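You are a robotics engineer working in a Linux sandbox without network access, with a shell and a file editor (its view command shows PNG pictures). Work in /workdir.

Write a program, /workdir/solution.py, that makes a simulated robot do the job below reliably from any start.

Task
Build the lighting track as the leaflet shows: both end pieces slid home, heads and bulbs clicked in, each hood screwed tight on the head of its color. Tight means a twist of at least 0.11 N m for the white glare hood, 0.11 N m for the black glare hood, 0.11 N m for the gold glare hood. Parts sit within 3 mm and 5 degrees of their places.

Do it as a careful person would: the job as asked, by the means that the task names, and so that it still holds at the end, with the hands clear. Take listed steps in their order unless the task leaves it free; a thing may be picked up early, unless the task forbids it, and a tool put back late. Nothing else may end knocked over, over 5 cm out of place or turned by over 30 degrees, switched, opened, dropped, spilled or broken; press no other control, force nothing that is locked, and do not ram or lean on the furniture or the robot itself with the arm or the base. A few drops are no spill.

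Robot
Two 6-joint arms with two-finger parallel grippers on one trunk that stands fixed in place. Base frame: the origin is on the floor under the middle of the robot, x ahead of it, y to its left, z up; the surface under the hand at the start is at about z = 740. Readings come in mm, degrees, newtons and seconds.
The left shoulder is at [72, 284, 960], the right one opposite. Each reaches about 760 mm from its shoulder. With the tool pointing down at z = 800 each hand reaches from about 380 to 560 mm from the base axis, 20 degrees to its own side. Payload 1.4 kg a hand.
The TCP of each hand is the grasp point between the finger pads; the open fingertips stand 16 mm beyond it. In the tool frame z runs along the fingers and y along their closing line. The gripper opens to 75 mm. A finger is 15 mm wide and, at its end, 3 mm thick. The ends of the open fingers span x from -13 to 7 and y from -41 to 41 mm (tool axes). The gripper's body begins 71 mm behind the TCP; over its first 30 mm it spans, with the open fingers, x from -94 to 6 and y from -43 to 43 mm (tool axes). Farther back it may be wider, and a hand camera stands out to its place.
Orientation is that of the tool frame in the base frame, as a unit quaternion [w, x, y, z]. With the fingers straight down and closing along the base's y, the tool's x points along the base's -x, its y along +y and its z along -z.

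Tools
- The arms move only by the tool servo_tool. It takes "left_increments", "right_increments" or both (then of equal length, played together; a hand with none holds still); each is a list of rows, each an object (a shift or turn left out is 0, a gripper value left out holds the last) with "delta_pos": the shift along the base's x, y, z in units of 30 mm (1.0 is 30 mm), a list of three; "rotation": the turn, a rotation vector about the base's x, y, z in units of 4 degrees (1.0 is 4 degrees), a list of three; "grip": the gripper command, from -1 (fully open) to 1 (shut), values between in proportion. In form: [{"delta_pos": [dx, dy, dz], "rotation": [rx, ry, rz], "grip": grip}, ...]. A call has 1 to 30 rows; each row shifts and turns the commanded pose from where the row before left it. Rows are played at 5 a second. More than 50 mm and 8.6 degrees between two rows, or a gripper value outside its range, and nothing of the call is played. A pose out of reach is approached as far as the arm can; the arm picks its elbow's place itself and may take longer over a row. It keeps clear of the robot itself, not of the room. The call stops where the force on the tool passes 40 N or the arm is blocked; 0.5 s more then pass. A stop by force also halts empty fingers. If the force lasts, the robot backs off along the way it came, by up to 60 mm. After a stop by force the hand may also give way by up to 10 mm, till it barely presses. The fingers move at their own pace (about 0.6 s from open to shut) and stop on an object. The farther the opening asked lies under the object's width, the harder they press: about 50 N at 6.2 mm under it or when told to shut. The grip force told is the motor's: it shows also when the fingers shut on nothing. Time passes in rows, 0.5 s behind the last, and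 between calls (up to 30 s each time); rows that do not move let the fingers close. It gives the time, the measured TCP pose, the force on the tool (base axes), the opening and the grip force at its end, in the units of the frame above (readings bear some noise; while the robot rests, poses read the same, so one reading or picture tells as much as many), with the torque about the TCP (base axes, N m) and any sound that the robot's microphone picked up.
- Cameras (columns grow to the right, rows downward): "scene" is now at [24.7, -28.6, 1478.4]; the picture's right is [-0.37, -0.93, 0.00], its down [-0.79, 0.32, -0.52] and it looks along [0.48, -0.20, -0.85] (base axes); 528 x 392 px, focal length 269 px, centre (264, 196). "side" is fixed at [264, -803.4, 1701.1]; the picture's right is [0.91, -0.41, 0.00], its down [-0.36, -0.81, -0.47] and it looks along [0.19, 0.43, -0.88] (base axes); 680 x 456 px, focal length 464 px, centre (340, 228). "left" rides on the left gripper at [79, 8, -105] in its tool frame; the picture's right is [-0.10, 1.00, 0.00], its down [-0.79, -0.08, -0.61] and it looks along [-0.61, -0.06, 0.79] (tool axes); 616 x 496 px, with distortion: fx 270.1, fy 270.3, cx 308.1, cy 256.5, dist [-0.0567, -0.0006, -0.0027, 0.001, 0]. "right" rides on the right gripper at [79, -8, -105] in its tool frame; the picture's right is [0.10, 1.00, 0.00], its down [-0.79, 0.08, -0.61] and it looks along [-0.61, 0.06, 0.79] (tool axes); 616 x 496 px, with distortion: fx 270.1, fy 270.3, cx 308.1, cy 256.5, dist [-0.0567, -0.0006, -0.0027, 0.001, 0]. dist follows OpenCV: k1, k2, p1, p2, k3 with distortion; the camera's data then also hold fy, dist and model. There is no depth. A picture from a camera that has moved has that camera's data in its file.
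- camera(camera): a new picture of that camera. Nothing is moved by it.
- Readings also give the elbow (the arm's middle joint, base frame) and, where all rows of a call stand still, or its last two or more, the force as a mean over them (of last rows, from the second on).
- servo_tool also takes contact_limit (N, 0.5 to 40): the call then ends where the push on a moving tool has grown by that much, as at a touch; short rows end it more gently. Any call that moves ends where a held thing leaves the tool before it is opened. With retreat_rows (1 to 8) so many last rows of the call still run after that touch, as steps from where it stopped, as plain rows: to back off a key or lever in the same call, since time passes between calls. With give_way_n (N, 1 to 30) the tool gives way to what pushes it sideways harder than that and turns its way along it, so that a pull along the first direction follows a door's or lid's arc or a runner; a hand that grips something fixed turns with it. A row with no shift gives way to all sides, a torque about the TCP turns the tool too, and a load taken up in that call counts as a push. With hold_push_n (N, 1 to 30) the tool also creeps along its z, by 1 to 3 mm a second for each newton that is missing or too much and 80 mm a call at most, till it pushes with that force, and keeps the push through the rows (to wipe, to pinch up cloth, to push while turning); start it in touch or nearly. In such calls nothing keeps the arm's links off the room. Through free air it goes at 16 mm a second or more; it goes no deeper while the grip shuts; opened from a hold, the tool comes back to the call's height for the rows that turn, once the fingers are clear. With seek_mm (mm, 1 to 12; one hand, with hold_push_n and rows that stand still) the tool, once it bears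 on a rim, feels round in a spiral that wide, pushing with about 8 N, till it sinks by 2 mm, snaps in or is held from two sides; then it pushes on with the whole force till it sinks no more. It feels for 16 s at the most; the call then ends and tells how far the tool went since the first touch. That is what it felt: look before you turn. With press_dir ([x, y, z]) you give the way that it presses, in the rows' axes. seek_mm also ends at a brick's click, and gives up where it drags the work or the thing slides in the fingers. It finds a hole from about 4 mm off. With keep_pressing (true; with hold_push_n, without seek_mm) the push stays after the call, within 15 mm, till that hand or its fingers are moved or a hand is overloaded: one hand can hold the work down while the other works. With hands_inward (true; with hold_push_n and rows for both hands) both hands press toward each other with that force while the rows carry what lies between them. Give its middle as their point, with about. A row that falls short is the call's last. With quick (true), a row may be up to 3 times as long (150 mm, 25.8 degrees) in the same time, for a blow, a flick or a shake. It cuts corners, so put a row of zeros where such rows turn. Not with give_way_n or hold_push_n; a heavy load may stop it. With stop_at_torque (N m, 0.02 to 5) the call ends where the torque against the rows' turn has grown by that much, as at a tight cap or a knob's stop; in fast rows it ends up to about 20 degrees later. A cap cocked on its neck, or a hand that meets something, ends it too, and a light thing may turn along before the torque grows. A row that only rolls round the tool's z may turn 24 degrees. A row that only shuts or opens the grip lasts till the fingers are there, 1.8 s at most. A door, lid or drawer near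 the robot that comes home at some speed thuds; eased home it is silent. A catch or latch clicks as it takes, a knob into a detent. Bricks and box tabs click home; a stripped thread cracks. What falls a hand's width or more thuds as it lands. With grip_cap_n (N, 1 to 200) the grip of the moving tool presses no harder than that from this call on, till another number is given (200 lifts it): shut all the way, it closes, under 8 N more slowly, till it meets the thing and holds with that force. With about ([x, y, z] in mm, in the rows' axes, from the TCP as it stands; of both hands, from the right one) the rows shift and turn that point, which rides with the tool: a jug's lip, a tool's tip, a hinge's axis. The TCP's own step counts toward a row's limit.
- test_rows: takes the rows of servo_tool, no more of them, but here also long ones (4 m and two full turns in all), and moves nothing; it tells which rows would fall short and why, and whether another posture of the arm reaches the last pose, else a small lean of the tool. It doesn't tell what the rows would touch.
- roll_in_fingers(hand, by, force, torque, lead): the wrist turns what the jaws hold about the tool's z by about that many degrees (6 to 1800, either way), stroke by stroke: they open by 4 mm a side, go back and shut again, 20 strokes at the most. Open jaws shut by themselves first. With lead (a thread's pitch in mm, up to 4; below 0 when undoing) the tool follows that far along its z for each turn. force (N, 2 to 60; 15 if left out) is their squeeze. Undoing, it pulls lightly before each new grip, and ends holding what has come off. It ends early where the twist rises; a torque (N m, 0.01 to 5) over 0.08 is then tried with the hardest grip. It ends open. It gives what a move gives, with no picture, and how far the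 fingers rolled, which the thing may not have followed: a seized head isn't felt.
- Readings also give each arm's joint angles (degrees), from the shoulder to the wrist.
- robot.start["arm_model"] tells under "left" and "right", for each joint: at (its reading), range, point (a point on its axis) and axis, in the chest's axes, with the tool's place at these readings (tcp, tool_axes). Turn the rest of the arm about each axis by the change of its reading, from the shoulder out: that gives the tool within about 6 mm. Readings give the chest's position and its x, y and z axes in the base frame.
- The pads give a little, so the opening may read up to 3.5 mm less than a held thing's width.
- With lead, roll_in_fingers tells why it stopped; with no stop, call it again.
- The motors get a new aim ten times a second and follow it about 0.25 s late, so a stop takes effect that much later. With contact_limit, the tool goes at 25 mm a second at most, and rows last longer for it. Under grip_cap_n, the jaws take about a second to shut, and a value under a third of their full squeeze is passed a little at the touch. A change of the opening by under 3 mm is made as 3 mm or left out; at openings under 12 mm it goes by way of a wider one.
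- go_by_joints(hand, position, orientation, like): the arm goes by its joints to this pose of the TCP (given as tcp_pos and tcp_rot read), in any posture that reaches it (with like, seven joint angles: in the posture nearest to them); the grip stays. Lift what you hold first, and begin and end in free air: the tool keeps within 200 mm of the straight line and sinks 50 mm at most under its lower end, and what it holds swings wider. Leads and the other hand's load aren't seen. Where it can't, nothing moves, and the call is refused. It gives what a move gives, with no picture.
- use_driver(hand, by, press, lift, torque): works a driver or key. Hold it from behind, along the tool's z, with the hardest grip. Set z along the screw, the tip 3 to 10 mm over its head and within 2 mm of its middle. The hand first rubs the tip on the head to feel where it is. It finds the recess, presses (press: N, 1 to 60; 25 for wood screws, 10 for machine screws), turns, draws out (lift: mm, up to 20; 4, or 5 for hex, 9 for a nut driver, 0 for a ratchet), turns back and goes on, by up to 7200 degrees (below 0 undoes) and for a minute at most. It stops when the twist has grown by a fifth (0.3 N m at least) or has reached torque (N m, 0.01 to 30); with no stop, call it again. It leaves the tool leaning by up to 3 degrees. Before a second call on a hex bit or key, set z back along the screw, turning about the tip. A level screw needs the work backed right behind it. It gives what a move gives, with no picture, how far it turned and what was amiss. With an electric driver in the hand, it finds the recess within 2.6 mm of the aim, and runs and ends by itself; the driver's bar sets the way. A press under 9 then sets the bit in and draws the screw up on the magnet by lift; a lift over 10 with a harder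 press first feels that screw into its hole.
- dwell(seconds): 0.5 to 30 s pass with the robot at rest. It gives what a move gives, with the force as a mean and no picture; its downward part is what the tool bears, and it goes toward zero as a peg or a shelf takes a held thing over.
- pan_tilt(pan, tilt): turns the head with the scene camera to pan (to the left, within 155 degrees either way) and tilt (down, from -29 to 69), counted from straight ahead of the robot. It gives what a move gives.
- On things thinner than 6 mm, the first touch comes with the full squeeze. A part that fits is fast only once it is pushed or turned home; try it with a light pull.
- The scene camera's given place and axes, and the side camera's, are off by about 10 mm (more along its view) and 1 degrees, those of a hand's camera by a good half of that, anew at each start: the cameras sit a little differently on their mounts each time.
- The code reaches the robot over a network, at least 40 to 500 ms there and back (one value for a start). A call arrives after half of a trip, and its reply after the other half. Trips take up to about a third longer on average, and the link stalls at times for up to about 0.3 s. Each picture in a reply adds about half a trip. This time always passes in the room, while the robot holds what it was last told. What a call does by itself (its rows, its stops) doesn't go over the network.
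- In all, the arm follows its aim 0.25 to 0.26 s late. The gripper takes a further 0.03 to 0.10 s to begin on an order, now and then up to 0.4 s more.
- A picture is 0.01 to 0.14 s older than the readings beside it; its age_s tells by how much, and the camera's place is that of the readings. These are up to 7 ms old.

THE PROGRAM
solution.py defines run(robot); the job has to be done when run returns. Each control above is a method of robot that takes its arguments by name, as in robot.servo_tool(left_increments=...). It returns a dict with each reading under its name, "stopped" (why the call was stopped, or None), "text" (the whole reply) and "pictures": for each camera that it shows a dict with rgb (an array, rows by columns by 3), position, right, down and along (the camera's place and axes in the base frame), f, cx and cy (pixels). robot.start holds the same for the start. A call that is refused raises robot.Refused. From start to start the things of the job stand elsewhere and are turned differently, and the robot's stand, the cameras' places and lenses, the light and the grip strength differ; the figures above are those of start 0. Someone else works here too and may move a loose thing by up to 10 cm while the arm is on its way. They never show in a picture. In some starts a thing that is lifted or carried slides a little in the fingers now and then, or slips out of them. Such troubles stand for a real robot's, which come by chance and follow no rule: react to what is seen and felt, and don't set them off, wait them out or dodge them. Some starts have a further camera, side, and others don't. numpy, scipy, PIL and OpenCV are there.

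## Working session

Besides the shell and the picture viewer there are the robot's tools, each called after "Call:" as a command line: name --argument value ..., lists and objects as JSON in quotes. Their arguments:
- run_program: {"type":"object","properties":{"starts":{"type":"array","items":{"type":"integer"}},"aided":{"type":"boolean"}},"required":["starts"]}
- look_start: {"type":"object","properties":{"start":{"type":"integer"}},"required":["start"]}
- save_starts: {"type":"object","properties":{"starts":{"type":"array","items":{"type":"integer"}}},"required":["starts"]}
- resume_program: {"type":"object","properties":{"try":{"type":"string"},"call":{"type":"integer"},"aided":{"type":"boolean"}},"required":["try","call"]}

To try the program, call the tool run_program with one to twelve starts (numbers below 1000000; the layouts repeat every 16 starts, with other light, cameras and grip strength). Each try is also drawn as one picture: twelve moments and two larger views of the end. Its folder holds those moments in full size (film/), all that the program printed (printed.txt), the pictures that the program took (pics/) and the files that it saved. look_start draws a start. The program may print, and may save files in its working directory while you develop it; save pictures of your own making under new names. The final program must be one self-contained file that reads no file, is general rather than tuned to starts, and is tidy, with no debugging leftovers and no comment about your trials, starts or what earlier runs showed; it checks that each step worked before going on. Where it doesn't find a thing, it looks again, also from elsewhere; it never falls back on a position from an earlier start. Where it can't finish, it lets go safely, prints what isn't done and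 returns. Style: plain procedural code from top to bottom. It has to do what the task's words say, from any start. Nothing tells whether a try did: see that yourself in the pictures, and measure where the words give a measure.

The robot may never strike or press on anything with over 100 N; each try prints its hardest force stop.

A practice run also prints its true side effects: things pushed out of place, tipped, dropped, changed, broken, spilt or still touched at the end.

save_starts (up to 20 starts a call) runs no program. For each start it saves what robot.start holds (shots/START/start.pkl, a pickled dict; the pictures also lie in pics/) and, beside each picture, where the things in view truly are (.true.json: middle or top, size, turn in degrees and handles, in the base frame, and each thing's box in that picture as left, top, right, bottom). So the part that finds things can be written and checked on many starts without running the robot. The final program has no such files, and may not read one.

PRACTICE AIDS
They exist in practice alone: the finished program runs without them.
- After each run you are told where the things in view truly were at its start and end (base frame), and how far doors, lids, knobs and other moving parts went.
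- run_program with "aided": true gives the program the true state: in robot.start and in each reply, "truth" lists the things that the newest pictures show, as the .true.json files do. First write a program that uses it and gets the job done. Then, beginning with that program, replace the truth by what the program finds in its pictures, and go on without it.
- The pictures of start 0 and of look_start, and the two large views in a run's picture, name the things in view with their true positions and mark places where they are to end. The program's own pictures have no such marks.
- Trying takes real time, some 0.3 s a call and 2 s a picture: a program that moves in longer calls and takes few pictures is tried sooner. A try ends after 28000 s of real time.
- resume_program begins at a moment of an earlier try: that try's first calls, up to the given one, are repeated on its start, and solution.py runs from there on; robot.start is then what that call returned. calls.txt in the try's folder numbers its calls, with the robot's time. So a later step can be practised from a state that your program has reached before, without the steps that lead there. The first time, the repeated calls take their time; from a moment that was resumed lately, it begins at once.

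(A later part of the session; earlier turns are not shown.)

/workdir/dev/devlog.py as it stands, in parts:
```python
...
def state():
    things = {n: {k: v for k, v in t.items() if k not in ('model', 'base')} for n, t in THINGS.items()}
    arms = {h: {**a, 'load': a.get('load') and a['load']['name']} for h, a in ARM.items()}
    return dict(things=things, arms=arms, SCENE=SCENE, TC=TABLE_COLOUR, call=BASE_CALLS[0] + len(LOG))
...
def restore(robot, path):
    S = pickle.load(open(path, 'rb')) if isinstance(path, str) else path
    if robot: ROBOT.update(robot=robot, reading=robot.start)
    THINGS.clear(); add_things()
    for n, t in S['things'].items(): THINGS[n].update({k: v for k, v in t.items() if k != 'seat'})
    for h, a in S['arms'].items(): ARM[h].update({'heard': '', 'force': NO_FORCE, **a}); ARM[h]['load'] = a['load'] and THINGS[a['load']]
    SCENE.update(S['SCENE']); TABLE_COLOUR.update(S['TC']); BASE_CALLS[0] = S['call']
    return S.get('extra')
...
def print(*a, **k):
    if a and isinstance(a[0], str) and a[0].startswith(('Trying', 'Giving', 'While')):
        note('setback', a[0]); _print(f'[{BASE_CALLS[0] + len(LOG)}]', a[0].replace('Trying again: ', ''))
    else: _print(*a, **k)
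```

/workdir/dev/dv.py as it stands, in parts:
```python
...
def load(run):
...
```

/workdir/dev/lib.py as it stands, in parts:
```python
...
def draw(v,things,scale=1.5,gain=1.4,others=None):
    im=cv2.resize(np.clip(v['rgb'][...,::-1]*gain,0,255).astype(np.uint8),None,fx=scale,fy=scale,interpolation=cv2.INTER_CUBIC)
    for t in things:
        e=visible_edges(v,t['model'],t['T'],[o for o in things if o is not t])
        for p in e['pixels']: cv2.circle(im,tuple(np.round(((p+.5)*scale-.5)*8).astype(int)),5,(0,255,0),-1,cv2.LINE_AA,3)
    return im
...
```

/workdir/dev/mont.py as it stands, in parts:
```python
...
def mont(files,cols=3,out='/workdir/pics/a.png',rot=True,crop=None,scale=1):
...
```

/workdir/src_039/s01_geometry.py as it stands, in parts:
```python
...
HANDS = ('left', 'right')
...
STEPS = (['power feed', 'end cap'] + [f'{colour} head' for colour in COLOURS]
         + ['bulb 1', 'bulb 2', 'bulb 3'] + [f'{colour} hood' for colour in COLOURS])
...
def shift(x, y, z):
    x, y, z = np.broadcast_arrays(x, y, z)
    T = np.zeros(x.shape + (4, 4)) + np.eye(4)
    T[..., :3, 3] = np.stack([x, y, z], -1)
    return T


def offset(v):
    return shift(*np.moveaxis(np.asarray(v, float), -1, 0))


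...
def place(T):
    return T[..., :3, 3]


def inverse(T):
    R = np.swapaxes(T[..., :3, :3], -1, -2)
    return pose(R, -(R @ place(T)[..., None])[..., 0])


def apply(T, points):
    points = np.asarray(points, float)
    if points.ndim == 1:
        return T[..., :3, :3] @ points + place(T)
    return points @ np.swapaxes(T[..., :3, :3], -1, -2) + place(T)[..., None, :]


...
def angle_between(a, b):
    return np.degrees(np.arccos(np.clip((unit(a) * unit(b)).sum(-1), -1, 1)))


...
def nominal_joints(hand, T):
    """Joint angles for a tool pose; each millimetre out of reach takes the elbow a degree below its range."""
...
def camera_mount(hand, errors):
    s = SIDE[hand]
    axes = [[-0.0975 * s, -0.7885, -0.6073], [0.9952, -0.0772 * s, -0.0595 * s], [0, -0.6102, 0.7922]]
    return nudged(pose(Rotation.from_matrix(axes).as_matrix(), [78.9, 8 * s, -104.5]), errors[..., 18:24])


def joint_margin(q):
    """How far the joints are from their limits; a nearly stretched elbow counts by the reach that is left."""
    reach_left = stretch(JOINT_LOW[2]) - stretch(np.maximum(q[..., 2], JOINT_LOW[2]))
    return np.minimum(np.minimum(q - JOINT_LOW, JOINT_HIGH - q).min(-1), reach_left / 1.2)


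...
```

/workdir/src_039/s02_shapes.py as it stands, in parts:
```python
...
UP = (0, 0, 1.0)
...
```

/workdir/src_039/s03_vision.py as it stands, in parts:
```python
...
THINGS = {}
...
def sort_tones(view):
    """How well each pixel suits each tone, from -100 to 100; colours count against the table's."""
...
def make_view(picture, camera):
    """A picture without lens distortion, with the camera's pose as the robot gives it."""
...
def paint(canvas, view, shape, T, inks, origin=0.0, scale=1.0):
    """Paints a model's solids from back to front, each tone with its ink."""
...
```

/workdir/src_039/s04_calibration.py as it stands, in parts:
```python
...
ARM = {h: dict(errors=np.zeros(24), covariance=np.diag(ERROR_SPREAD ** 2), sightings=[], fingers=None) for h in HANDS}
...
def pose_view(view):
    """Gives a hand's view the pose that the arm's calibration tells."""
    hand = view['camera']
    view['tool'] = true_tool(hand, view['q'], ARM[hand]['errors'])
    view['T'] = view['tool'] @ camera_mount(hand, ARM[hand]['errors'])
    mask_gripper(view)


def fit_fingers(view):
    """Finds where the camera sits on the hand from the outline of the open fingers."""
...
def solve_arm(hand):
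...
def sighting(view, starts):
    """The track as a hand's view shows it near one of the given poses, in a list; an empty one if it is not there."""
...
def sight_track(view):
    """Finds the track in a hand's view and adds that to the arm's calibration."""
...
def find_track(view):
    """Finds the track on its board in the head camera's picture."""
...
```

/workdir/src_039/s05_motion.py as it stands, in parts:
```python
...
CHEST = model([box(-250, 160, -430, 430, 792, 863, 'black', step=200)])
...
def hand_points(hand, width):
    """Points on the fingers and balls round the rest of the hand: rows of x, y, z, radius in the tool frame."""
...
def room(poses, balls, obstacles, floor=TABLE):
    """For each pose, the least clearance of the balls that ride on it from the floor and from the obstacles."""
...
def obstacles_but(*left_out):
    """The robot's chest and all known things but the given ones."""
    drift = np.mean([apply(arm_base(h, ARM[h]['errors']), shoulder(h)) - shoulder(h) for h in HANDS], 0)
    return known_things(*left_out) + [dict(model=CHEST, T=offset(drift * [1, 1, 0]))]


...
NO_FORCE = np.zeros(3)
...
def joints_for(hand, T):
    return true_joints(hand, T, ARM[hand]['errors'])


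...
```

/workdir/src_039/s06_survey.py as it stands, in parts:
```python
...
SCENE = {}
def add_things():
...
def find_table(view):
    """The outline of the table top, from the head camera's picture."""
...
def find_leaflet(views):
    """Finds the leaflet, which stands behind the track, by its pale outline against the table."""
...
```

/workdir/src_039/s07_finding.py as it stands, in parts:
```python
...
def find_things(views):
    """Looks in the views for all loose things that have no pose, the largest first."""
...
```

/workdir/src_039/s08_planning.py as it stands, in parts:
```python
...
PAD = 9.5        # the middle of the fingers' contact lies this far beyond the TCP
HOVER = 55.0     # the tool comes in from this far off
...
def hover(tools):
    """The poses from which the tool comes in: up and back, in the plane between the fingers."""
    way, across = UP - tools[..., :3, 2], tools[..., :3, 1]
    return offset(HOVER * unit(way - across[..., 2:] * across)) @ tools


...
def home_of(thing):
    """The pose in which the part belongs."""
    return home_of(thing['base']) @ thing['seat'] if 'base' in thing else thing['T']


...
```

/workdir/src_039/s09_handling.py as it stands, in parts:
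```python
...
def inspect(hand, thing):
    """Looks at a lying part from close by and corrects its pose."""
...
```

```bash
cd /workdir; cat src/s07_finding.py; cat src/s06_survey.py
```

```text
# ---------------------------------------------------------------- finding the loose things

RESTS = {   # the ways a thing may lie, the usual one first
    'head block': [rx(0)], 'bulb block': [rx(0)],
    'feed': [rx(0), rx(180), rx(90), rx(-90), ry(-90)],
    'cap': [rx(0), rx(180), rx(90), rx(-90), ry(90)],
    'head': [rx(74), rx(92) @ rz(90), rx(180), rx(58), rx(90), rx(108), rx(75) @ rz(90)],
    'bulb': [rx(0), rx(66.6), rx(90), rx(180)],
    'hood': [rx(0), rx(90), rx(180)]}
STEADY_RESTS = {'feed': 5, 'cap': 5, 'head': 2, 'bulb': 3, 'hood': 2}   # so many of them serve for setting a part down
ROUND = ('bulb', 'hood')
END_PIECES = ('feed', 'cap')
TWO_FACED = ('feed', 'cap', 'hood')   # these look much the same upside down, but seldom lie so


def alike_turns(kind, step=15):
    """The turns that leave a thing of this kind looking the same."""
    return rz(np.arange(0, 360, step if kind in ROUND else 180 if kind == 'head' else 360))


def resting(thing, turns):
    """The turned poses, set down on the table at the origin."""
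    return shift(0, 0, TABLE - apply(turns, thing['model']['hull'])[..., 2].min(-1)) @ turns


def levelled(thing, T):
    """The pose set exactly on the table, if it is all but one of the thing's firm rests."""
    for rest in RESTS[thing['kind']][:2 if thing['kind'] == 'head' else None]:
        ups = rest[2, :3] @ alike_turns(thing['kind'], 1)[:, :3, :3]
        up = T[:3, :3] @ ups[angle_between(ups, T[2, :3]).argmin()]
        flat = nudged(T, np.r_[0, 0, 0, np.degrees(np.cross(up, UP))])
        drop = apply(flat, thing['model']['hull'])[:, 2].min() - TABLE
        if angle_between(up, UP) < 4 and abs(drop) < 4:
            return shift(0, 0, -drop) @ flat
    return T


def loose_evidence(view, others):
    """Evidence for things on the table; what lies beyond its edges tells nothing, nor does white before the leaflet."""
    if 'zone' not in view:
        top = cv2.erode(((view['tones']['table'] > 50) & view['clear'] & over_table(view, TABLE, -40)).astype(np.uint8), np.ones((5, 5)))
        view['zone'] = np.zeros_like(top)
        if top.any():
            cv2.fillConvexPoly(view['zone'], cv2.convexHull(cv2.findNonZero(top)), 1)
    maps = {tone: np.where(view['zone'], m, np.minimum(m, 0)) for tone, m in evidence(view, others).items()}
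    backdrop = np.zeros_like(view['zone'])
    paint(backdrop, view, THINGS['leaflet']['model'], THINGS['leaflet']['T'], {'white': 1})
    maps['white'][(backdrop > 0) & (view['tones']['white'] > -30)] = 0
    maps['any'] = np.maximum.reduce([np.maximum(m, 0) for m in maps.values()])
    return maps


def blobs(views, maps, tone):
    """Places just over the table that show the tone from most sides, the plainest first."""
    x, y = np.meshgrid(np.arange(150, 950, 5.0), np.arange(-1000, 1000, 5.0))
    spots = np.dstack([x, y, 0 * x + TABLE + 18])
    votes, weights = 0, 0.05
    for view, view_maps in zip(views, maps):
        weight = in_sight(view, spots) * (300 / np.maximum(length(spots - place(view['T'])), 300)) ** 3
        votes = votes + weight * np.maximum(sample(view_maps[tone], project(view, spots)[0]), 0) / 100
        weights = weights + weight
    votes = cv2.GaussianBlur(votes / weights * (table_margin(spots) > -15), (0, 0), 1.6)
    peaks = (votes > 0.25) & (votes == cv2.dilate(votes, np.ones((11, 11), np.uint8)))
    return spots[peaks][np.argsort(-votes[peaks])]


def best_views(views, spot, radius, others, count):
    """The indices of the views that show the spot's surroundings best."""
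    ball = spot + radius * np.stack(grid((-1, 0, 1), (-1, 0, 1), (-0.3, 0.4)), -1) * 0.7
    marks = []
    for view in views:
        eye = place(view['T'])
        free = in_sight(view, ball)
        for other in others:
            if free.any() and length(place(other['T']) - spot) < other['model']['radius'] + 150:
                free &= ~hidden(other['model'], apply(inverse(other['T']), eye), apply(inverse(other['T']), ball)) | (ball[:, 2] < spot[2])
        marks.append(free.mean() ** 3 * (eye[2] - spot[2]) / max(length(eye - spot), 220) ** 2)
    return [i for i in np.argsort(marks)[::-1][:count] if marks[i] > 0.12 * max(marks)]


def match_level(views, maps, shape, poses, cell, slide):
    """Slides the model along the table from each pose, by up to slide cells, against all views at once.

    Gives the poses found, best first, the area that each explains, and its share of the model's area.
    """
    tones = sorted({s['tone'] for s in [*shape['solids'], *shape['marks']]})
    inks = {t: tuple(float(t == name) for name in tones) for t in tones}
    middle, half = place(poses).mean(0), int(shape['radius'] / cell + 30 / cell + 2)
    span = np.arange(-half - slide, half + slide + 1) * cell
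    spots = middle + np.dstack([*np.meshgrid(span, -span), np.zeros((len(span),) * 2)])
    size, spectra, areas = [fft.next_fast_len(len(span), True)] * 2, 0, 0
    for view, view_maps in zip(views, maps):
        eye, pixels = place(view['T']), project(view, spots)[0]
        from_above = dict(T=offset(eye) @ rx(180), f=(eye - middle)[2] / cell, centre=half + (eye - middle)[:2] * [1, -1] / cell)
        field = np.array([resampled(view_maps[t], pixels) for t in tones])
        stencils = np.zeros((len(poses), len(tones), 2 * half + 1, 2 * half + 1), np.float32)
        for stencil, T in zip(stencils, poses):
            canvas = np.zeros((4 * half + 2, 4 * half + 2, len(tones)), np.float32)
            paint(canvas, from_above, shape, T, inks, 0, 2)
            stencil[:] = np.atleast_3d(cv2.resize(canvas, stencil.shape[1:], interpolation=cv2.INTER_AREA)).transpose(2, 0, 1)
        spectra = spectra + (fft.rfft2(field, size) * fft.rfft2(stencils, size).conj()).sum(1)
        areas = areas + stencils.sum((1, 2, 3))
    tables = fft.irfft2(spectra, size)[:, :2 * slide + 1, :2 * slide + 1].reshape(len(poses), -1)
    v, u = np.divmod(tables.argmax(1), 2 * slide + 1)
    scores = tables.max(1)
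    order = np.argsort(-scores)
    found = shift((u - slide) * cell, (slide - v) * cell, 0) @ poses
    return found[order], scores[order] * cell ** 2 / len(views), (scores / np.maximum(areas, 1))[order]


def guesses(views, maps, thing, spot, count):
    """Rough poses of the thing near the spot, going by so many of the views; as pairs of a score and a pose."""
    shape, found = thing['model'], []
    for k, rest in enumerate(RESTS[thing['kind']]):
        upright = thing['kind'] in ROUND and abs(rest[2, 2]) > 0.99
        turns = rz(np.arange(0, 180 if 'block' in thing['kind'] else 360, 360 if upright else 15.0)) @ rest
        poses, scores, shares = match_level(views[:count], maps[:count], shape, offset(spot * [1, 1, 0]) @ resting(thing, turns),
                                            shape['radius'] / 12, 11)
        apart = angle_between(poses[:, :3, 0], poses[0, :3, 0]) > 60
        found += [(scores[i] * (0.9 if k else 1), poses[i]) for i in {0, apart.argmax()} if shares[i] > 0.3]
    found.sort(key=lambda guess: -guess[0])
    return [guess for guess in found[:4] if guess[0] > 0.8 * found[0][0]]


def judge(views, maps, thing, T, others):
    """Fits the thing to the views from the pose T on, and tells how well it then suits them."""
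    fit = fit_jointly(views, thing['model'], T, spring(8, 8, 8, 8, 8, 8), others)
    total, telling, _ = np.sum([agreement(view, m, thing['model'], L) * (length(place(view['T']) - place(T)) / view['f']) ** 2
                                for view, m, L in zip(views, maps, fit['local'])], 0)
    lowest = apply(fit['T'], thing['model']['hull'])[:, 2].min() - TABLE
    fit.update(purity=total / max(telling, 1), score=max(total, 0) / len(views) * fit['support'] ** 2)
    if thing['kind'] in TWO_FACED and fit['T'][2, 2] < -0.9:
        fit['score'] *= 0.7
    apart = all(gap(t['model'], apply(inverse(t['T']), place(fit['T']))) > -5 for t in others if t['kind'] != 'leaflet')
    fit['good'] = fit['support'] > 0.42 and fit['purity'] > 0.5 and -6 < lowest < 45 and fit['count'] > 25 and apart
    return fit


def refine(views, maps, thing, T, others):
    """The best fit from a rough pose; the thing may lean on something or stand on it."""
    shape = thing['model']
    fits = [judge(views, maps, thing, T, others)]
    if fits[0]['support'] < 0.7:
        for size in (1, 0.6, 0.3):
            steps = RANDOM.normal(0, size, (24, 6)) * [0, 0, 7, 8, 8, 8] * ([1, 1, 0, 0, 0, 1] if 'block' in thing['kind'] else 1)
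            poses = nudged(T, np.vstack([np.zeros(6), steps]))
            poses[:, 2, 3] += np.maximum(TABLE - 1 - apply(poses, shape['hull'])[..., 2].min(-1), 0)
            T = match_level(views, maps, shape, poses, min(shape['radius'] / 20, 4), 6)[0][0]
        fits.append(judge(views, maps, thing, T, others))
    return max(fits, key=lambda fit: (fit['good'], fit['score']))


def find_things(views):
    """Looks in the views for all loose things that have no pose, the largest first."""
    for tone in ('wood', 'gold', 'black', 'white'):
        trials = {}
        while True:
            wanted = {t['kind']: t for t in THINGS.values() if t['T'] is None and t['colour'] == tone and t['kind'] in RESTS}
            if not wanted:
                break
            others = known_things()
            maps = [loose_evidence(view, others) for view in views]
            queue = []
            for spot in blobs(views, maps, tone)[:14]:
                for kind, thing in wanted.items():
                    chosen = best_views(views, spot, min(thing['model']['radius'], 100), others, 4)
                    sight = [views[i] for i in chosen], [maps[i] for i in chosen], thing
                    if chosen and (kind, *spot) not in trials:
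                        trials[(kind, *spot)] = dict(guesses=guesses(*sight, spot, 3) or guesses(*sight, spot, 1))
                    if chosen and trials[(kind, *spot)]['guesses']:
                        queue.append((trials[(kind, *spot)], sight))
            best = None
            for trial, sight in sorted(queue, key=lambda entry: -entry[0]['guesses'][0][0]):
                if best and trial['guesses'][0][0] < 0.8 * best[2]:
                    break
                if 'fit' not in trial:
                    trial['fit'] = max((refine(*sight, T, others) for _, T in trial['guesses']), key=lambda fit: (fit['good'], fit['score']))
                if trial['fit']['good'] and (not best or trial['fit']['score'] > best[0]['score']):
                    best = trial['fit'], sight[2], trial['guesses'][0][0]
            if not best:
                break
            best[1].update(T=levelled(best[1], best[0]['T']), shunned=0.0)
            trials = {key: trial for key, trial in trials.items() if length(np.array(key[1:]) - place(best[0]['T'])) > 70 + best[1]['model']['radius']}


def missing_things():
    return [t for t in THINGS.values() if t['T'] is None and t['kind'] in RESTS]


def search(views):
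    """Looks further around, with the given views to begin with, until every loose thing is found."""
    views, cells = list(views), table_cells()
    weights = 0.3 + sum(4 * np.exp(-0.5 * (length(cells - t['last']) / 100) ** 2) for t in missing_things() if 'last' in t) + 0 * cells[:, 0]
    for attempt in range(8):
        if views:
            find_things(views)
        if not missing_things():
            return
        if attempt % 3 == 1:
            for hand in HANDS:
                park(hand)
            overview = look_from_head()
            for tone in {t['colour'] for t in missing_things()}:
                for spot in blobs([overview], [loose_evidence(overview, known_things())], tone)[:8]:
                    weights = weights + 6 * np.exp(-0.5 * (length(cells - spot) / 40) ** 2)
        for _ in range(2):
            seen = np.max([0 * weights] + [coverage(view, cells) for view in views[-8:] if attempt > 3] + [coverage(view, cells) for view in views if attempt <= 3], 0)
            views += look_further(cells, weights, seen)


# ---------------------------------------------------------------- survey

SCENE = {}


def add_things():
    names = [('track', 'track', 'white'), ('leaflet', 'leaflet', 'white'), ('head block', 'head block', 'wood'),
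             ('bulb block', 'bulb block', 'wood'), ('power feed', 'feed', 'white'), ('end cap', 'cap', 'white')]
    for i, colour in enumerate(COLOURS):
        names += [(f'{colour} head', 'head', colour), (f'bulb {i + 1}', 'bulb', 'white'), (f'{colour} hood', 'hood', colour)]
    for name, kind, colour in names:
        THINGS[name] = dict(name=name, kind=kind, colour=colour, model=make_model(kind, colour), T=None,
                            fitted=False, shunned=0.0, cleared=0, turned=0.0, lain=[])
    track = THINGS['track']
    THINGS['power feed'].update(base=track, seat=shift(0, TRACK_HALF + 20.2, 25) @ rz(-90))
    THINGS['end cap'].update(base=track, seat=shift(0, -TRACK_HALF - 3.1, 25) @ rz(-90))
    for i, colour in enumerate(COLOURS):
        head = THINGS[f'{colour} head']
        head.update(base=track, seat=shift(0, (1 - i) * SLOT_PITCH, TRACK_TOP + 34) @ rz(90))
        THINGS[f'bulb {i + 1}'].update(base=head, seat=shift(0, 0, 39))
        THINGS[f'{colour} hood'].update(base=head, seat=shift(0, 0, 60.3))


def find_table(view):
    """The outline of the table top, from the head camera's picture."""
    x, y = np.meshgrid(np.arange(150, 1200, 10.0), np.arange(-1200, 1200, 10.0))
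    spots = np.dstack([x, y, 0 * x + TABLE])
    top = (sample(view['tones']['table'], project(view, spots)[0]) > 0) & in_sight(view, spots)
    _, labels, stats, _ = cv2.connectedComponentsWithStats(cv2.erode(top.astype(np.uint8), np.ones((3, 3), np.uint8)))
    top = labels == 1 + stats[1:, cv2.CC_STAT_AREA].argmax()
    SCENE['table'] = ConvexHull(np.c_[x[top], y[top]]).equations


def table_margin(points):
    """How far inside the table's outline points lie."""
    return -(points[..., :2] @ SCENE['table'][:, :2].T + SCENE['table'][:, 2]).max(-1) + 10


def over_table(view, z, margin):
    """The pixels that look at the level z at least the margin inside the table's outline."""
    h, w = view['clear'].shape
    pixels = np.dstack(np.meshgrid(np.arange(1.5, w, 4), np.arange(1.5, h, 4)))
    inside = table_margin(on_level(view, pixels, z)) > margin
    return cv2.resize(inside.astype(np.uint8), (w, h), interpolation=cv2.INTER_NEAREST) > 0


def find_leaflet(views):
    """Finds the leaflet, which stands behind the track, by its pale outline against the table."""
    leaflet = THINGS['leaflet']
    rough = leaflet['T'] is None
    T = offset(place(THINGS['track']['T']) + [330, 0, 133]) @ rz(-90) @ rx(64) if rough else leaflet['T']
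    edges = np.r_[np.stack(grid(np.linspace(-200, 200, 15), -148, 0, 0, -1, 0), -1),
                  np.stack(grid(-210, np.linspace(-138, 60, 9), 0, -1, 0, 0), -1),
                  np.stack(grid(210, np.linspace(-138, 60, 9), 0, 1, 0, 0), -1)]
    views = sorted(views, key=lambda view: -in_sight(view, apply(T, edges[:, :3])).sum() / length(place(view['T']) - place(T)))[:6]
    for step in (14, 7, 3) if rough else (7, 3):
        x, y, yaw = grid(*[np.arange(-10, 11) * step] * 2, np.arange(-8, 9) * step / 3)
        poses = offset(place(T)) @ shift(x, y, 0) @ rz(yaw) @ offset(-place(T)) @ T
        contrast = sum(side * sample(view['tones']['table'] * view['clear'], project(view, apply(poses, edges[:, :3] + side * step * edges[:, 3:]))[0]).sum(1)
                       for view in views for side in (1, -1))
        T = poses[contrast.argmax()]
    leaflet['T'] = T


def viewpoints(hand):
    """Many joint poses at which the hand hangs well above the table, with the camera's poses."""
    count, s = 6000, SIDE[hand]
    swing = RANDOM.uniform(-75, 70, count)
    lean = RANDOM.uniform(0, 360, count)
    tools = (offset(shoulder(hand) * [1, 1, 0]) @ rz(s * swing) @ shift(RANDOM.uniform(230, 560, count), 0, RANDOM.uniform(880, 1010, count))
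             @ rz(lean) @ ry(RANDOM.uniform(0, 45, count)) @ rz(RANDOM.uniform(-110, 110, count) - lean) @ DOWN)
    q = joints_for(hand, tools)
    q = q[(joint_margin(q) > 9) & (q[:, 2] > 42) & (place(tools)[:, 0] > 240)]
    q = q[arm_room(hand, q).min(1) >= FAR]
    return q, true_camera(hand, q, ARM[hand]['errors'])


def sight_quality(hand, cameras, points):
    """How well each camera pose shows each point, from 0 to 1."""
    blank = dict(SCENE['lens', hand], T=camera_mount(hand, ARM[hand]['errors']), tool=np.eye(4), width=OPEN)
    mask_gripper(blank)
    blank.update(T=np.eye(4), clear=cv2.erode(blank['clear'].astype(np.uint8), np.ones((41, 41), np.uint8)) > 0)
    local = apply(inverse(cameras), points)
    distance = length(local)
    steep = (place(cameras)[:, None, 2] - points[:, 2]) / distance
    return in_sight(blank, local) * np.clip((700 - distance) / 350, 0, 1) * np.clip((steep - 0.3) / 0.4, 0, 1)


def journey_cost(hand, q):
    return abs(q - joints_of(hand)).max(-1) / 100 + 0.6 * ARM[hand]['parked']


def calibrate(hand):
    """Looks at the track from the poses that tell most about the arm's errors. Gives the views."""
    track = THINGS['track']
    q, cameras = viewpoints(hand)
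    line = apply(track['T'], np.stack(grid(0, np.arange(-270, 271, 30), 20), -1))
    sight = sight_quality(hand, cameras, line).mean(1)
    good = np.argsort(sight)[::-1][:max(40, min(500, (sight > 0.55 * sight.max()).sum()))]
    q, sight, views = q[good], sight[good], []
    for _ in range(12):
        known = len(ARM[hand]['sightings'])
        if known >= 7:
            break
        news = np.linalg.slogdet(camera_spread(hand, q))[1] if known else 0
        pick = np.argmax(0.5 * news + (4 if known else 12) * sight - 0.7 * journey_cost(hand, q))
        goal, q, sight = q[pick], np.delete(q, pick, 0), np.delete(sight, pick)
        try:
            travel(hand, goal)
        except Setback:
            continue
        view = look(hand)
        if known < 3:
            fit_fingers(view)
            solve_arm(hand)
            pose_view(view)
        sight_track(view)
        views.append(view)
    for view in views:
        pose_view(view)
    ARM[hand]['sightings'] = [found for view in views for found in sighting(view, [track['T']])]
    if len(ARM[hand]['sightings']) < 3:
        raise Setback(f'the {hand} camera does not find the track')
    solve_arm(hand)
    for view in views:
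        pose_view(view)
    return views


def table_cells():
    cells = np.stack(grid(np.arange(190, 850, 30.0), np.arange(-1000, 1000, 30.0), TABLE + 20), -1)
    reach = np.minimum(*(length((cells - shoulder(hand))[:, :2]) for hand in HANDS))
    return cells[(table_margin(cells) > -30) & (reach < 780)]


def coverage(view, cells):
    return sight_quality(view['camera'], view['T'][None], cells)[0]


def look_further(cells, weights, seen):
    """Takes the view that best shows the weighted cells that are not yet well seen. Gives it in a list."""
    options = []
    for hand in HANDS:
        if not ARM[hand]['load']:
            q, cameras = viewpoints(hand)
            gain = np.maximum(sight_quality(hand, cameras[:800], cells) - seen, 0) @ weights
            worth = gain / (2 + journey_cost(hand, q[:800]))
            options.append((worth.max(), hand, q[worth.argmax()]))
    _, hand, goal = max(options, key=lambda option: option[0])
    try:
        if width_of(hand) < OPEN - 3:
            set_grip(hand, OPEN)
        travel(hand, goal)
    except Setback:
        return []
    return [look(hand)]


def begin(robot):
    ROBOT.update(robot=robot, reading=robot.start)
    add_things()
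    for hand in HANDS:
        ARM[hand].update(lag=np.zeros(6), force=NO_FORCE, load=None, hold=None, parked=False, heard='')
        lens = make_view(command('camera', camera=hand)['pictures'][hand], hand)
        SCENE['lens', hand] = {key: lens[key] for key in ('f', 'centre', 'inside')}
    for hand in sorted(HANDS, key=lambda h: -SIDE[h] * place(tool_of(h))[1]):
        park(hand)
    for pan in (0, 25, -25):
        view = look_from_head(pan)
        if find_track(view):
            find_table(view)
            find_leaflet([view])
            return
    raise Setback('the track is not to be seen')
```

```bash
cd /workdir; cat dev/replay.py | head -40; cat dev/t104.py | head -40; grep -n "def make_view" -A32 src/s03_vision.py; grep -n "def pose_view" -A12 src/s0*.py | cut -d- -f3-; grep -n "def match(" -A28 src/s03_vision.py; sed -n 1,75p runs/039_start129/calls.txt | awk '{printf "%s:%s ", $1,substr($4,1,3)} END{print ""}'; cat runs/039_start129/pics/007_scene.json
```

```text
# replays a logged run against the clean program, printing memory
import pickle,sys,json,glob,time,re,threading,os
import numpy as np, cv2
run_,last=sys.argv[1],int(sys.argv[2])
LOGGED=[(n,{k:v for k,v in r.items() if k!='truth'}) for n,a,r in pickle.load(open(f'/workdir/runs/{run_}/log.pkl','rb'))['log']]
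FILES={c:sorted(glob.glob(f'/workdir/runs/{run_}/pics/*_{c}.png'))[1:] for c in ('left','right','scene')}
def rss(): 
base=rss()
s=''.join(open(f).read() for f in sorted(glob.glob('/workdir/src/s[0-9]*.py')))
exec(compile(''.join(l for l in s.splitlines(True) if not re.match(r'\s*(note|mark)\(',l)),'sol','exec'))
peak=[0,''];main=threading.main_thread().ident
def watch():
    while True:
        r=rss()
        if r>peak[0]:
            f=sys._current_frames()[main]; names=[]
            while f:
                if f.f_code.co_filename=='sol': names.append(f.f_code.co_name)
                f=f.f_back
            peak[:]=r,'<'.join(names[:4])
        time.sleep(.003)
threading.Thread(target=watch,daemon=True).start()
class Robot:
    Refused=KeyError; n=0
    def __getattr__(self,name):
        def call(**kw):
            while name=='camera' and LOGGED[Robot.n][0]!='camera': ROBOT['reading']=LOGGED[Robot.n][1]; Robot.n+=1
            if name!='camera' and LOGGED[Robot.n][0]=='camera': return ROBOT['reading']
            n,r=LOGGED[Robot.n]; Robot.n+=1
            if peak[0]>Robot.top+15 or Robot.n%20==0: print(Robot.n,'rss',rss(),'peak',*peak,'cpu',round(time.process_time())); Robot.top=peak[0]; peak[0]=0
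            if Robot.n>last: print('end',Robot.n,n,name,rss(),*peak); os._exit(0)
            r=dict(r)
            if name=='camera':
                f=FILES[kw['camera']].pop(0)[:-4]
                r['pictures']={kw['camera']:dict(json.load(open(f+'.json')),rgb=cv2.imread(f+'.png')[...,::-1].copy())}
            return r
        return call
Robot.top=0; Robot.start=dict(LOGGED[2][1]); print('base',base,rss())
st=pickle.load(open(f'/workdir/shots/{int(run_.split("start")[1])%16}/start.pkl','rb')); Robot.start=st
exec(open('/workdir/dev/lib.py').read())
for k in (0,1,2,3):
    restore(None,f'/workdir/runs/038_start119/ck_cap{k}.pkl'); t=THINGS['end cap']; g=grasps(t); print(k,place(t['T']).round(),place(home_of(t)).round(),[place(T).round() for T in t['lain']])
    fin=np.nonzero(g['final'])[0]
    tr=room(home_of(t)@g['poses'],hand_points('left',31),[THINGS['track']])
    for h in HANDS:
        c=home_costs(h,t,obstacles_but(t)).min(0)
        tk=grasp_costs(h,t,t['T'][None],obstacles_but(t))[0].min(0)
        print(' ',h,[(int(i),round(float(c[i]),2),round(float(tk[i]),2)) for i in fin if c[i]<np.inf])
    p,leg=next_leg(t); print('   ',p['name'],leg['hand'],round(leg['cost'],2),None if leg.get('rest') is None else place(leg['rest']).round(), np.argmin(length(between(leg['grasp'],g['poses']))))
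print({n:place(t['T']).round() for n,t in THINGS.items()})
67:def make_view(picture, camera):
68-    """A picture without lens distortion, with the camera's pose as the robot gives it."""
69-    rgb, f = np.ascontiguousarray(picture['rgb']), picture['f']
70-    centre = np.array([picture['cx'], picture['cy']]) - 0.5
71-    inside = np.ones(rgb.shape[:2], np.uint8)
72-    if picture.get('dist') is not None:
73-        lens = np.array([[f, 0, centre[0]], [0, picture['fy'], centre[1]], [0, 0, 1]])
74-        centre = centre + [30, 25]
75-        straight = np.array([[f, 0, centre[0]], [0, f, centre[1]], [0, 0, 1]])
76-        maps = cv2.initUndistortRectifyMap(lens, np.array(picture['dist'], float), None, straight,
77-                                           (rgb.shape[1] + 60, rgb.shape[0] + 50), cv2.CV_32FC1)
78-        rgb = cv2.remap(rgb, *maps, cv2.INTER_CUBIC, borderMode=cv2.BORDER_REPLICATE)
79-        inside = cv2.remap(inside, *maps, cv2.INTER_NEAREST)
80-    inside = cv2.erode(inside, np.ones((7, 7), np.uint8), borderValue=0) > 0
81-    axes = Rotation.from_matrix(np.c_[picture['right'], picture['down'], picture['along']]).as_matrix()
82-    smooth = cv2.GaussianBlur(rgb * np.int16(SHADES), (0, 0), 0.7)
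83-    return dict(camera=camera, smooth=smooth, f=f, centre=centre, inside=inside, clear=inside, T=pose(axes, picture['position']))
84-
85-
86-def polygon(view, corners):
87-    """The picture of a convex body, cut off close to the camera; None if it lies behind."""
88-    pixels, depth = project(view, corners)
89-    depth = depth - 12
90-    if depth.min() > 0:
91-        return pixels
92-    if depth.max() <= 0:
93-        return None
94-    i, j = grid(np.nonzero(depth > 0)[0], np.nonzero(depth <= 0)[0])
95-    cuts = corners[i] + (corners[j] - corners[i]) * (depth[i] / (depth[i] - depth[j]))[:, None]
96-    return project(view, np.vstack([corners[depth > 0], cuts]))[0]
97-
98-
99-def paint(canvas, view, shape, T, inks, origin=0.0, scale=1.0):
src/s04_calibration.py:15:def pose_view(view):
    """Gives a hand's view the pose that the arm's calibration tells."""
    hand = view['camera']
    view['tool'] = true_tool(hand, view['q'], ARM[hand]['errors'])
    view['T'] = view['tool'] @ camera_mount(hand, ARM[hand]['errors'])
    mask_gripper(view)


def fit_fingers(view):
    """Finds where the camera sits on the hand from the outline of the open fingers."""
    hand = view['camera']
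    lines = [(line_edge(a, b, UP, UP, step=2), s, s * (1 - 2 * k)) for k, edge in enumerate(FINGER_EDGES)
             for a, b in zip(edge, edge[1:]) for s in (1, -1)]
136:def match(view, maps, shape, poses, reach, detail=45):
137-    """Swings each pose about the camera by up to reach pixels to suit the picture; gives them best first, with scores."""
138-    tones = sorted({s['tone'] for s in [*shape['solids'], *shape['marks']]} - {'any'})
139-    inks = {t: tuple(float(t == name) for name in tones) for t in (*tones, 'any')}
140-    size = np.array(view['clear'].shape[::-1])
141-    pixels = project(view, apply(poses, shape['hull']))[0].reshape(-1, 2)
142-    low, high = np.clip(pixels.min(0) - 1, -reach, size), np.clip(pixels.max(0) + 1, 0, size + reach)
143-    step = max(1, int(round((high - low).max() / detail)))
144-    slide, low = int(np.ceil(reach / step)), np.floor(low).astype(int)
145-    cells = np.maximum(np.ceil((high - low) / step).astype(int), 2)
146-    move = np.float32([[1, 0, slide * step - low[0]], [0, 1, slide * step - low[1]]])
147-    crops = [cv2.warpAffine(maps[t] * np.float32(0.01), move, tuple((cells + 2 * slide) * step), flags=cv2.INTER_NEAREST) for t in tones]
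148-    field = np.dstack([cv2.resize(crop, tuple(cells + 2 * slide), interpolation=cv2.INTER_AREA) for crop in crops])
149-    found, scores = [], []
150-    for T in poses:
151-        canvas = np.zeros((2 * cells[1], 2 * cells[0], len(tones)), np.float32)
152-        paint(canvas, view, shape, T, inks, low, 2 / step)
153-        table = cv2.matchTemplate(field, cv2.resize(canvas, tuple(cells), interpolation=cv2.INTER_AREA), cv2.TM_CCORR)
154-        _, score, _, where = cv2.minMaxLoc(table)
155-        middle = (low + high) / 2
156-        target = middle + (np.array(where) - slide) * step
157-        eye = offset(place(view['T']))
158-        swing = np.degrees(np.cross(ray(view, middle), ray(view, target)))
159-        found.append(nudged(eye, np.r_[0, 0, 0, swing]) @ inverse(eye) @ T)
160-        scores.append(score * step ** 2)
161-    order = np.argsort(scores)[::-1]
162-    return np.array(found)[order], np.array(scores)[order]
163-
164-
1:cam 2:cam 3:ser 4:ser 5:pan 6:cam 7:ser 8:cam 9:ser 10:cam 11:ser 12:ser 13:cam 14:ser 15:cam 16:ser 17:cam 18:ser 19:cam 20:ser 21:cam 22:ser 23:ser 24:ser 25:cam 26:ser 27:cam 28:ser 29:ser 30:cam 31:ser 32:cam 33:ser 34:cam 35:ser 36:cam 37:ser 38:cam 39:ser 40:cam 41:ser 42:ser 43:cam 44:ser 45:ser 46:pan 47:cam 48:ser 49:cam 50:ser 51:ser 52:cam 53:ser 54:ser 55:ser 56:cam 57:ser 58:cam 59:ser 60:ser 61:ser 62:ser 63:ser 64:cam 65:ser 66:cam 67:ser 68:ser 69:ser 70:ser 71:ser 72:cam 73:ser 74:ser 75:ser 
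{"position": [34.7, 0.1, 1483.2], "right": [0.0008, -1.0, 0.0], "down": [-0.8199, -0.0006, -0.5726], "along": [0.5726, 0.0005, -0.8199], "f": 258.1, "cx": 264.0, "cy": 196.0, "age_s": 0.101}
```

```bash
cd /workdir; export OMP_NUM_THREADS=1; sed -n 165,218p src/s01_geometry.py; cat > dev/t111.py <<'E'
exec(open('/workdir/dev/lib.py').read())
R='/workdir/runs/039_start129'
P=[p for p in sorted(glob.glob(R+'/pics/*.png')) if not p.split('/')[-1].startswith('000')]
C=dict(zip([int(l.split()[0]) for l in open(R+'/calls.txt') if 'camera' in l],P))
def pic(c): return dict(json.load(open(C[c][:-4]+'.json')),rgb=cv2.imread(C[c])[...,::-1].copy())
def hv(c,width=75):
    hand=C[c][:-4].split('_')[-1]; v=make_view(pic(c),hand)
    v.update(q=nominal_joints(hand,v['T']@inverse(camera_mount(hand,np.zeros(24)))),width=width); pose_view(v); sort_tones(v); return v
if __name__=='__main__':
    add_things()
    for h,c in zip(HANDS,(1,2)):
        ARM[h].update(lag=np.zeros(6), force=NO_FORCE, load=None, hold=None, parked=False, heard='')
        lens=make_view(pic(c),h); SCENE['lens',h]={k:lens[k] for k in ('f','centre','inside')}
    view=make_view(pic(6),'scene'); covered=np.zeros(view['inside'].shape,np.uint8); paint(covered,view,CHEST,shift(15,0,5),{'black':1})
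    view['clear']=view['inside']&(covered==0); sort_tones(view); print(find_track(view)); find_table(view); find_leaflet([view])
    V=[]; track=THINGS['track']
    for hand,cs in (('left',(8,10,13,15,17,19,21)),('right',(25,27,30,32,34,36,38,40))):
        views=[]
        for c in cs:
            known=len(ARM[hand]['sightings']); view=hv(c)
            if known<3: fit_fingers(view); solve_arm(hand); pose_view(view)
            sight_track(view); views.append(view)
        for v in views: pose_view(v)
        ARM[hand]['sightings']=[f for v in views for f in sighting(v,[track['T']])]; solve_arm(hand)
        for v in views: pose_view(v)
        V+=views
    find_leaflet(V); print(place(track['T']))
    for more in ((),(43,),(49,52)):
        V+=[hv(c) for c in more]; find_things(V)
        print(more,{n:(place(t['T']).round().tolist(),round(angle_between(t['T'][:3,2],UP))) if t['T'] is not None else None for n,t in THINGS.items() if 'bulb' in n or t['T'] is None})
    pickle.dump(state(),open('/workdir/dev/s129.pkl','wb'))
E
time python dev/t111.py
```

```text
    elbow = np.degrees(bend) + CRANK
    return np.stack([-s * swing, upper, elbow + reach - np.hypot(out, up), np.degrees(pitch) + 180 - upper - elbow,
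                     90 + s * np.degrees(np.arcsin(np.clip(-M[..., 1, 2], -1, 1))),
                     s * np.degrees(np.arctan2(M[..., 1, 0], M[..., 1, 1]))], -1)


def joint_axes(hand, frames):
    s = SIDE[hand]
    return [sign * frame[..., :3, axis] for frame, axis, sign in zip(frames, (2, 1, 1, 1, 0, 2), (-s, 1, 1, 1, s, s))]


def gravity_torques(hand, q):
    frames = arm_frames(hand, q)
    p = [place(f) for f in frames]
    masses = [(1.3, (p[1] + p[2]) / 2, 1), (1.0, (p[2] + p[3]) / 2, 2), (0.45, (p[3] + p[4]) / 2, 3),
              (0.4, p[4], 4), (0.7, apply(frames[6], [-38, 0, -95]), 5)]
    torques = []
    for j, axis in enumerate(joint_axes(hand, frames)):
        moment = sum(9.81e-3 * kg * (centre - p[j]) for kg, centre, last in masses if last >= j)
        torques.append(moment[..., 0] * axis[..., 1] - moment[..., 1] * axis[..., 0])
    return np.stack(torques, -1)


def joint_torques(hand, q, force):
    """The joints' torques (N m) that make the tool bear on something with this force (N)."""
    frames = arm_frames(hand, q)
    return np.stack([(np.cross(place(frames[6]) - place(frame), force) * axis).sum(-1) / 1000
                     for frame, axis in zip(frames, joint_axes(hand, frames))], -1)


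# An arm's errors: its base (0:6), its joints' zeros (6:12), their give (12:18) and its camera's mount (18:24).

def arm_base(hand, errors):
    T = offset(shoulder(hand))
    return nudged(T, errors[..., :6]) @ inverse(T)


def true_tool(hand, q, errors):
    bent = q + errors[..., 6:12] + (SAG + errors[..., 12:18]) * gravity_torques(hand, q)
    return arm_base(hand, errors) @ nominal_tool(hand, bent)


def true_joints(hand, T, errors):
    """The joint readings at which the tool truly stands at T."""
    q = nominal_joints(hand, inverse(arm_base(hand, errors)) @ T) - errors[6:12]
    return q - (SAG + errors[12:18]) * gravity_torques(hand, within_limits(q))


def camera_mount(hand, errors):
    s = SIDE[hand]
    axes = [[-0.0975 * s, -0.7885, -0.6073], [0.9952, -0.0772 * s, -0.0595 * s], [0, -0.6102, 0.7922]]
    return nudged(pose(Rotation.from_matrix(axes).as_matrix(), [78.9, 8 * s, -104.5]), errors[..., 18:24])


True
[492.08 -85.29 740.  ]
() {'bulb block': ([589.0, -221.0, 751.0], 0), 'bulb 1': ([709.0, -86.0, 766.0], 0), 'bulb 2': ([644.0, -207.0, 766.0], 0), 'bulb 3': ([593.0, -29.0, 766.0], 0)}
(43,) {'bulb block': ([589.0, -221.0, 751.0], 0), 'bulb 1': ([709.0, -86.0, 766.0], 0), 'bulb 2': ([644.0, -207.0, 766.0], 0), 'bulb 3': ([593.0, -29.0, 766.0], 0)}
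(49, 52) {'bulb block': ([589.0, -221.0, 751.0], 0), 'bulb 1': ([709.0, -86.0, 766.0], 0), 'bulb 2': ([644.0, -207.0, 766.0], 0), 'bulb 3': ([593.0, -29.0, 766.0], 0)}
real	0m20.734s
user	0m20.528s
sys	0m0.256s
```

```bash
cd /workdir; export OMP_NUM_THREADS=1; cat > dev/t112.py <<'E'
__name__='x'; exec(open('/workdir/dev/t111.py').read())
restore(None,'/workdir/dev/s129.pkl')
for n in STEPS[:5]: THINGS[n].update(T=home_of(THINGS[n]),fitted=True)
far=THINGS['bulb 1']; THINGS['bulb 3'].update(T=home_of(THINGS['bulb 1'])); T0=far['T'].copy()
print('bulb',place(T0),'black head',place(THINGS['black head']['T']))
W={}
for c,short in ((311,1),(313,.45),(347,1),(349,.45),(359,1),(361,.45)):
    v=W[c]=hv(c,67); tool=v['tool']; g=offset(-short*(place(hover(tool))-place(tool)))@tool
    print(c,'tool',place(tool),'lean',angle_between(tool[:3,2],-UP).round(),'aimed pinch',apply(g,[0,0,PAD]),'margin',joint_margin(v['q']).round(1),'room',room(tool[None],hand_points('right',67),obstacles_but(far)))
tool=W[349]['tool']
for nm,step in (('hover',place(hover(tool))-place(tool)),('back',-HOVER*tool[:3,2]),('up',HOVER*UP)):
    way=offset(np.linspace(0,1,9)[:,None]*step)@tool
    print(nm,room(way,hand_points('right',67),[THINGS['black head']]),joint_margin(joints_for('right',way[-1])).round(1))
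look=lambda hand:W[CUR]
ims=[]
for CUR in (347,349,359,361):
    far['T']=T0.copy(); ims.append(cv2.rotate(draw(W[CUR],[far],1,1.3),cv2.ROTATE_180)); NOTES.clear()
    try: print(CUR,place(inspect('right',far)),NOTES[-1][2:])
    except Setback as e: print(CUR,e,NOTES[-1][2:])
mont(ims,2,rot=False)
E
time python dev/t112.py
```

```text
bulb [709.33 -85.54 765.5 ] black head [492.08 -85.29 806.  ]Traceback (most recent call last):
  File "/workdir/dev/t112.py", line 9, in <module>
    print(c,'tool',place(tool),'lean',angle_between(tool[:3,2],-UP).round(),'aimed pinch',apply(g,[0,0,PAD]),'margin',joint_margin(v['q']).round(1),'room',room(tool[None],hand_points('right',67),obstacles_but(far)))
                                                               ^^^
TypeError: bad operand type for unary -: 'tuple'

real	0m0.531s
user	0m0.494s
sys	0m0.037s
```

View /workdir/pics/a.png

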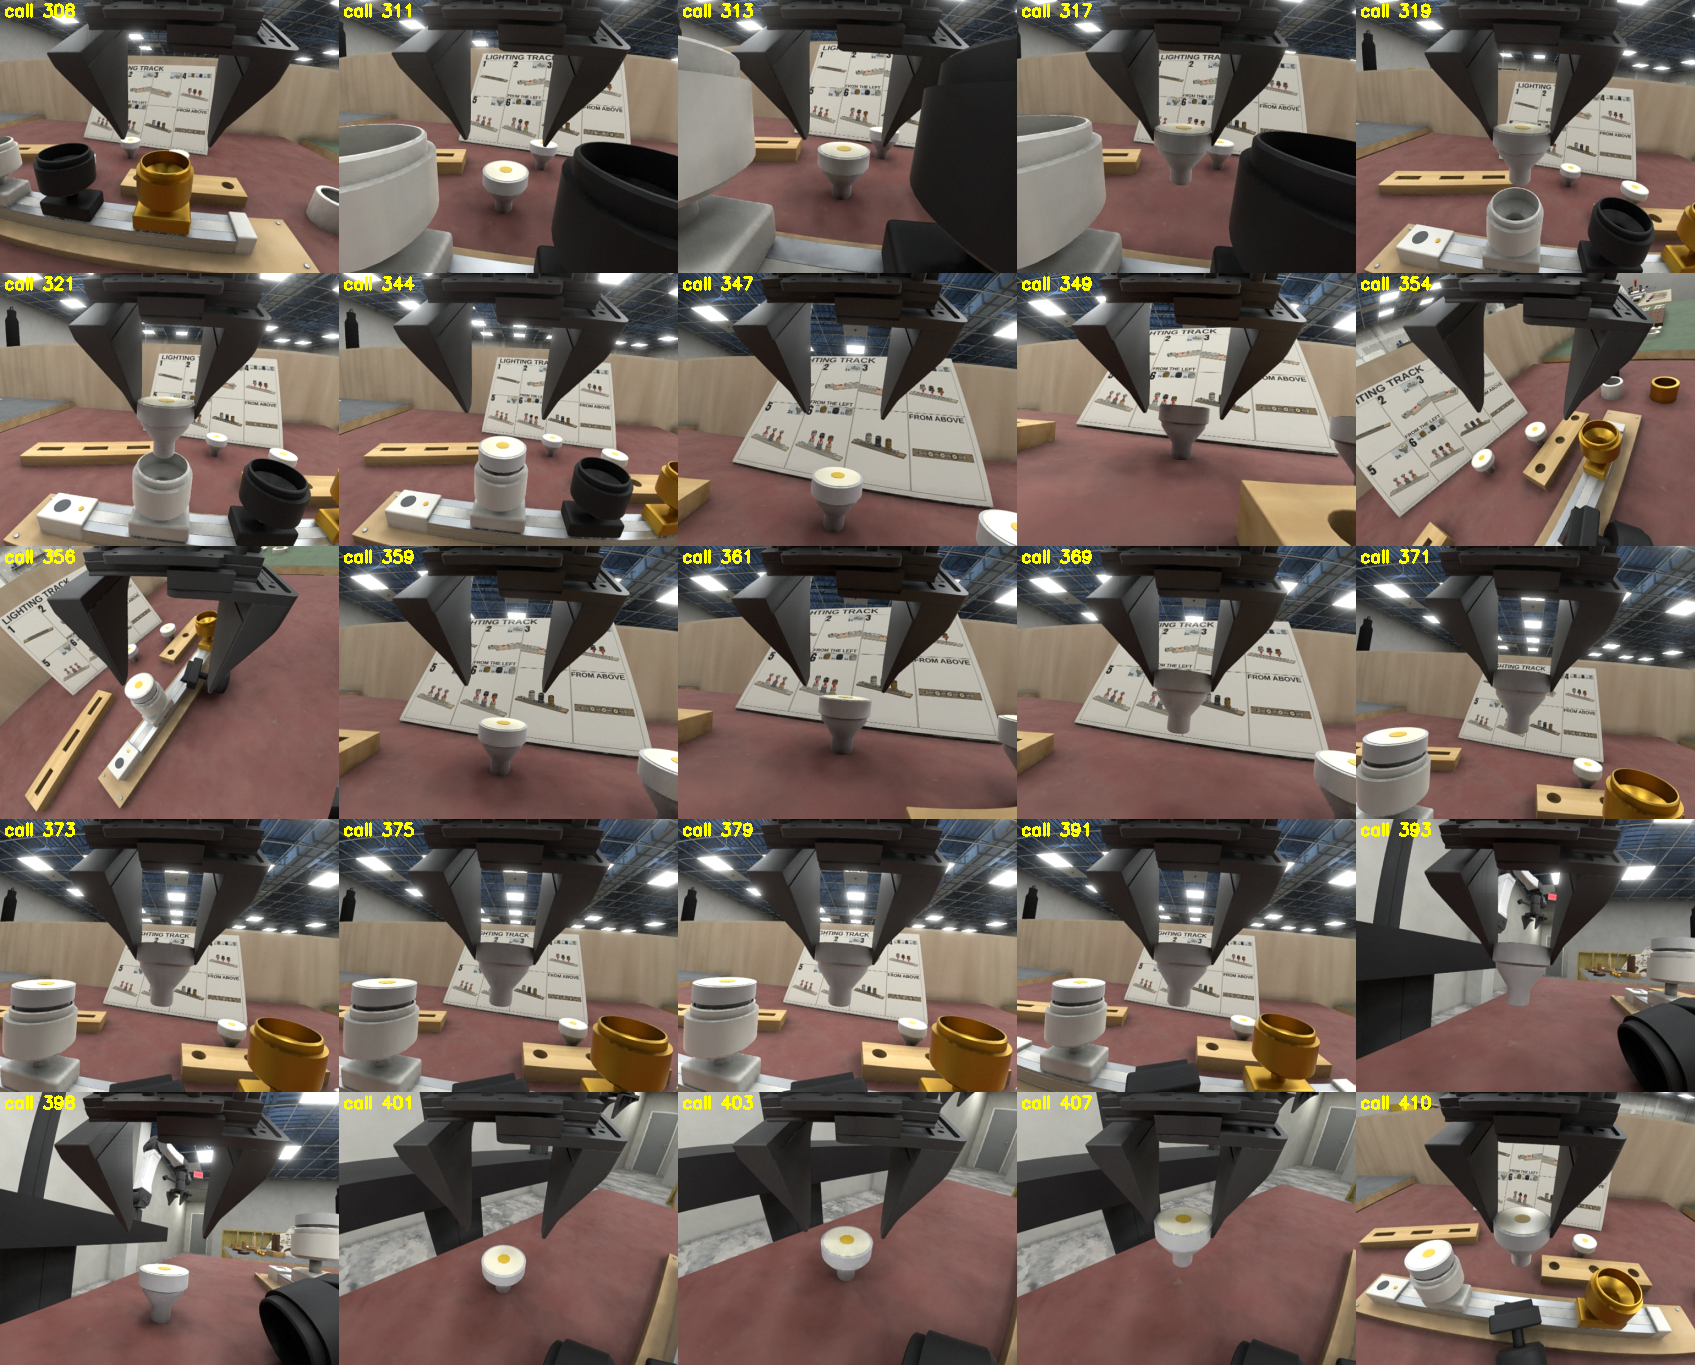

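```bash
cd /workdir; export OMP_NUM_THREADS=1; sed -i 's/,-UP)/,np.negative(UP))/; s/HOVER\*UP/np.multiply(HOVER,UP)/' dev/t112.py; python dev/t112.py
```

```text
bulb [709.33 -85.54 765.5 ] black head [492.08 -85.29 806.  ]
311 tool [564.81 -28.62 843.59] lean 39.0 aimed pinch [589.41 -28.62 784.48] margin 37.2 room [13.86]
313 tool [577.28 -29.49 814.45] lean 40.0 aimed pinch [591.85 -29.46 783.92] margin 35.5 room [1.93]
347 tool [678.61 -86.16 858.32] lean 56.0 aimed pinch [712.32 -86.58 804.46] margin 24.7 room [9.97]
349 tool [681.83 -85.73 794.42] lean 55.0 aimed pinch [700.96 -85.74 766.95] margin 24.3 room [11.17]
359 tool [674.52 -85.14 839.31] lean 55.0 aimed pinch [707.45 -85.06 784.9 ] margin 26.1 room [5.8]
361 tool [686.95 -85.41 811.6 ] lean 55.0 aimed pinch [706.24 -85.35 784.26] margin 21.1 room [18.26]
hover [ 22.46  15.94   9.34   3.65   0.49  -2.67  -5.83  -8.99 -11.73] 39.7
back [ 22.46  15.8    9.05   2.3   -4.04  -9.2  -13.17 -17.14 -21.09] 53.3
up [22.46 17.48 13.13 13.13 13.13 13.13 13.13 13.13 13.13] 20.1Traceback (most recent call last):
  File "/workdir/dev/t112.py", line 17, in <module>
    far['T']=T0.copy(); ims.append(cv2.rotate(draw(W[CUR],[far],1,1.3),cv2.ROTATE_180)); NOTES.clear()
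                                              ~~~~^^^^^^^^^^^^^^^^^^^^
  File "<string>", line 19, in draw
KeyError: 'rgb'
```

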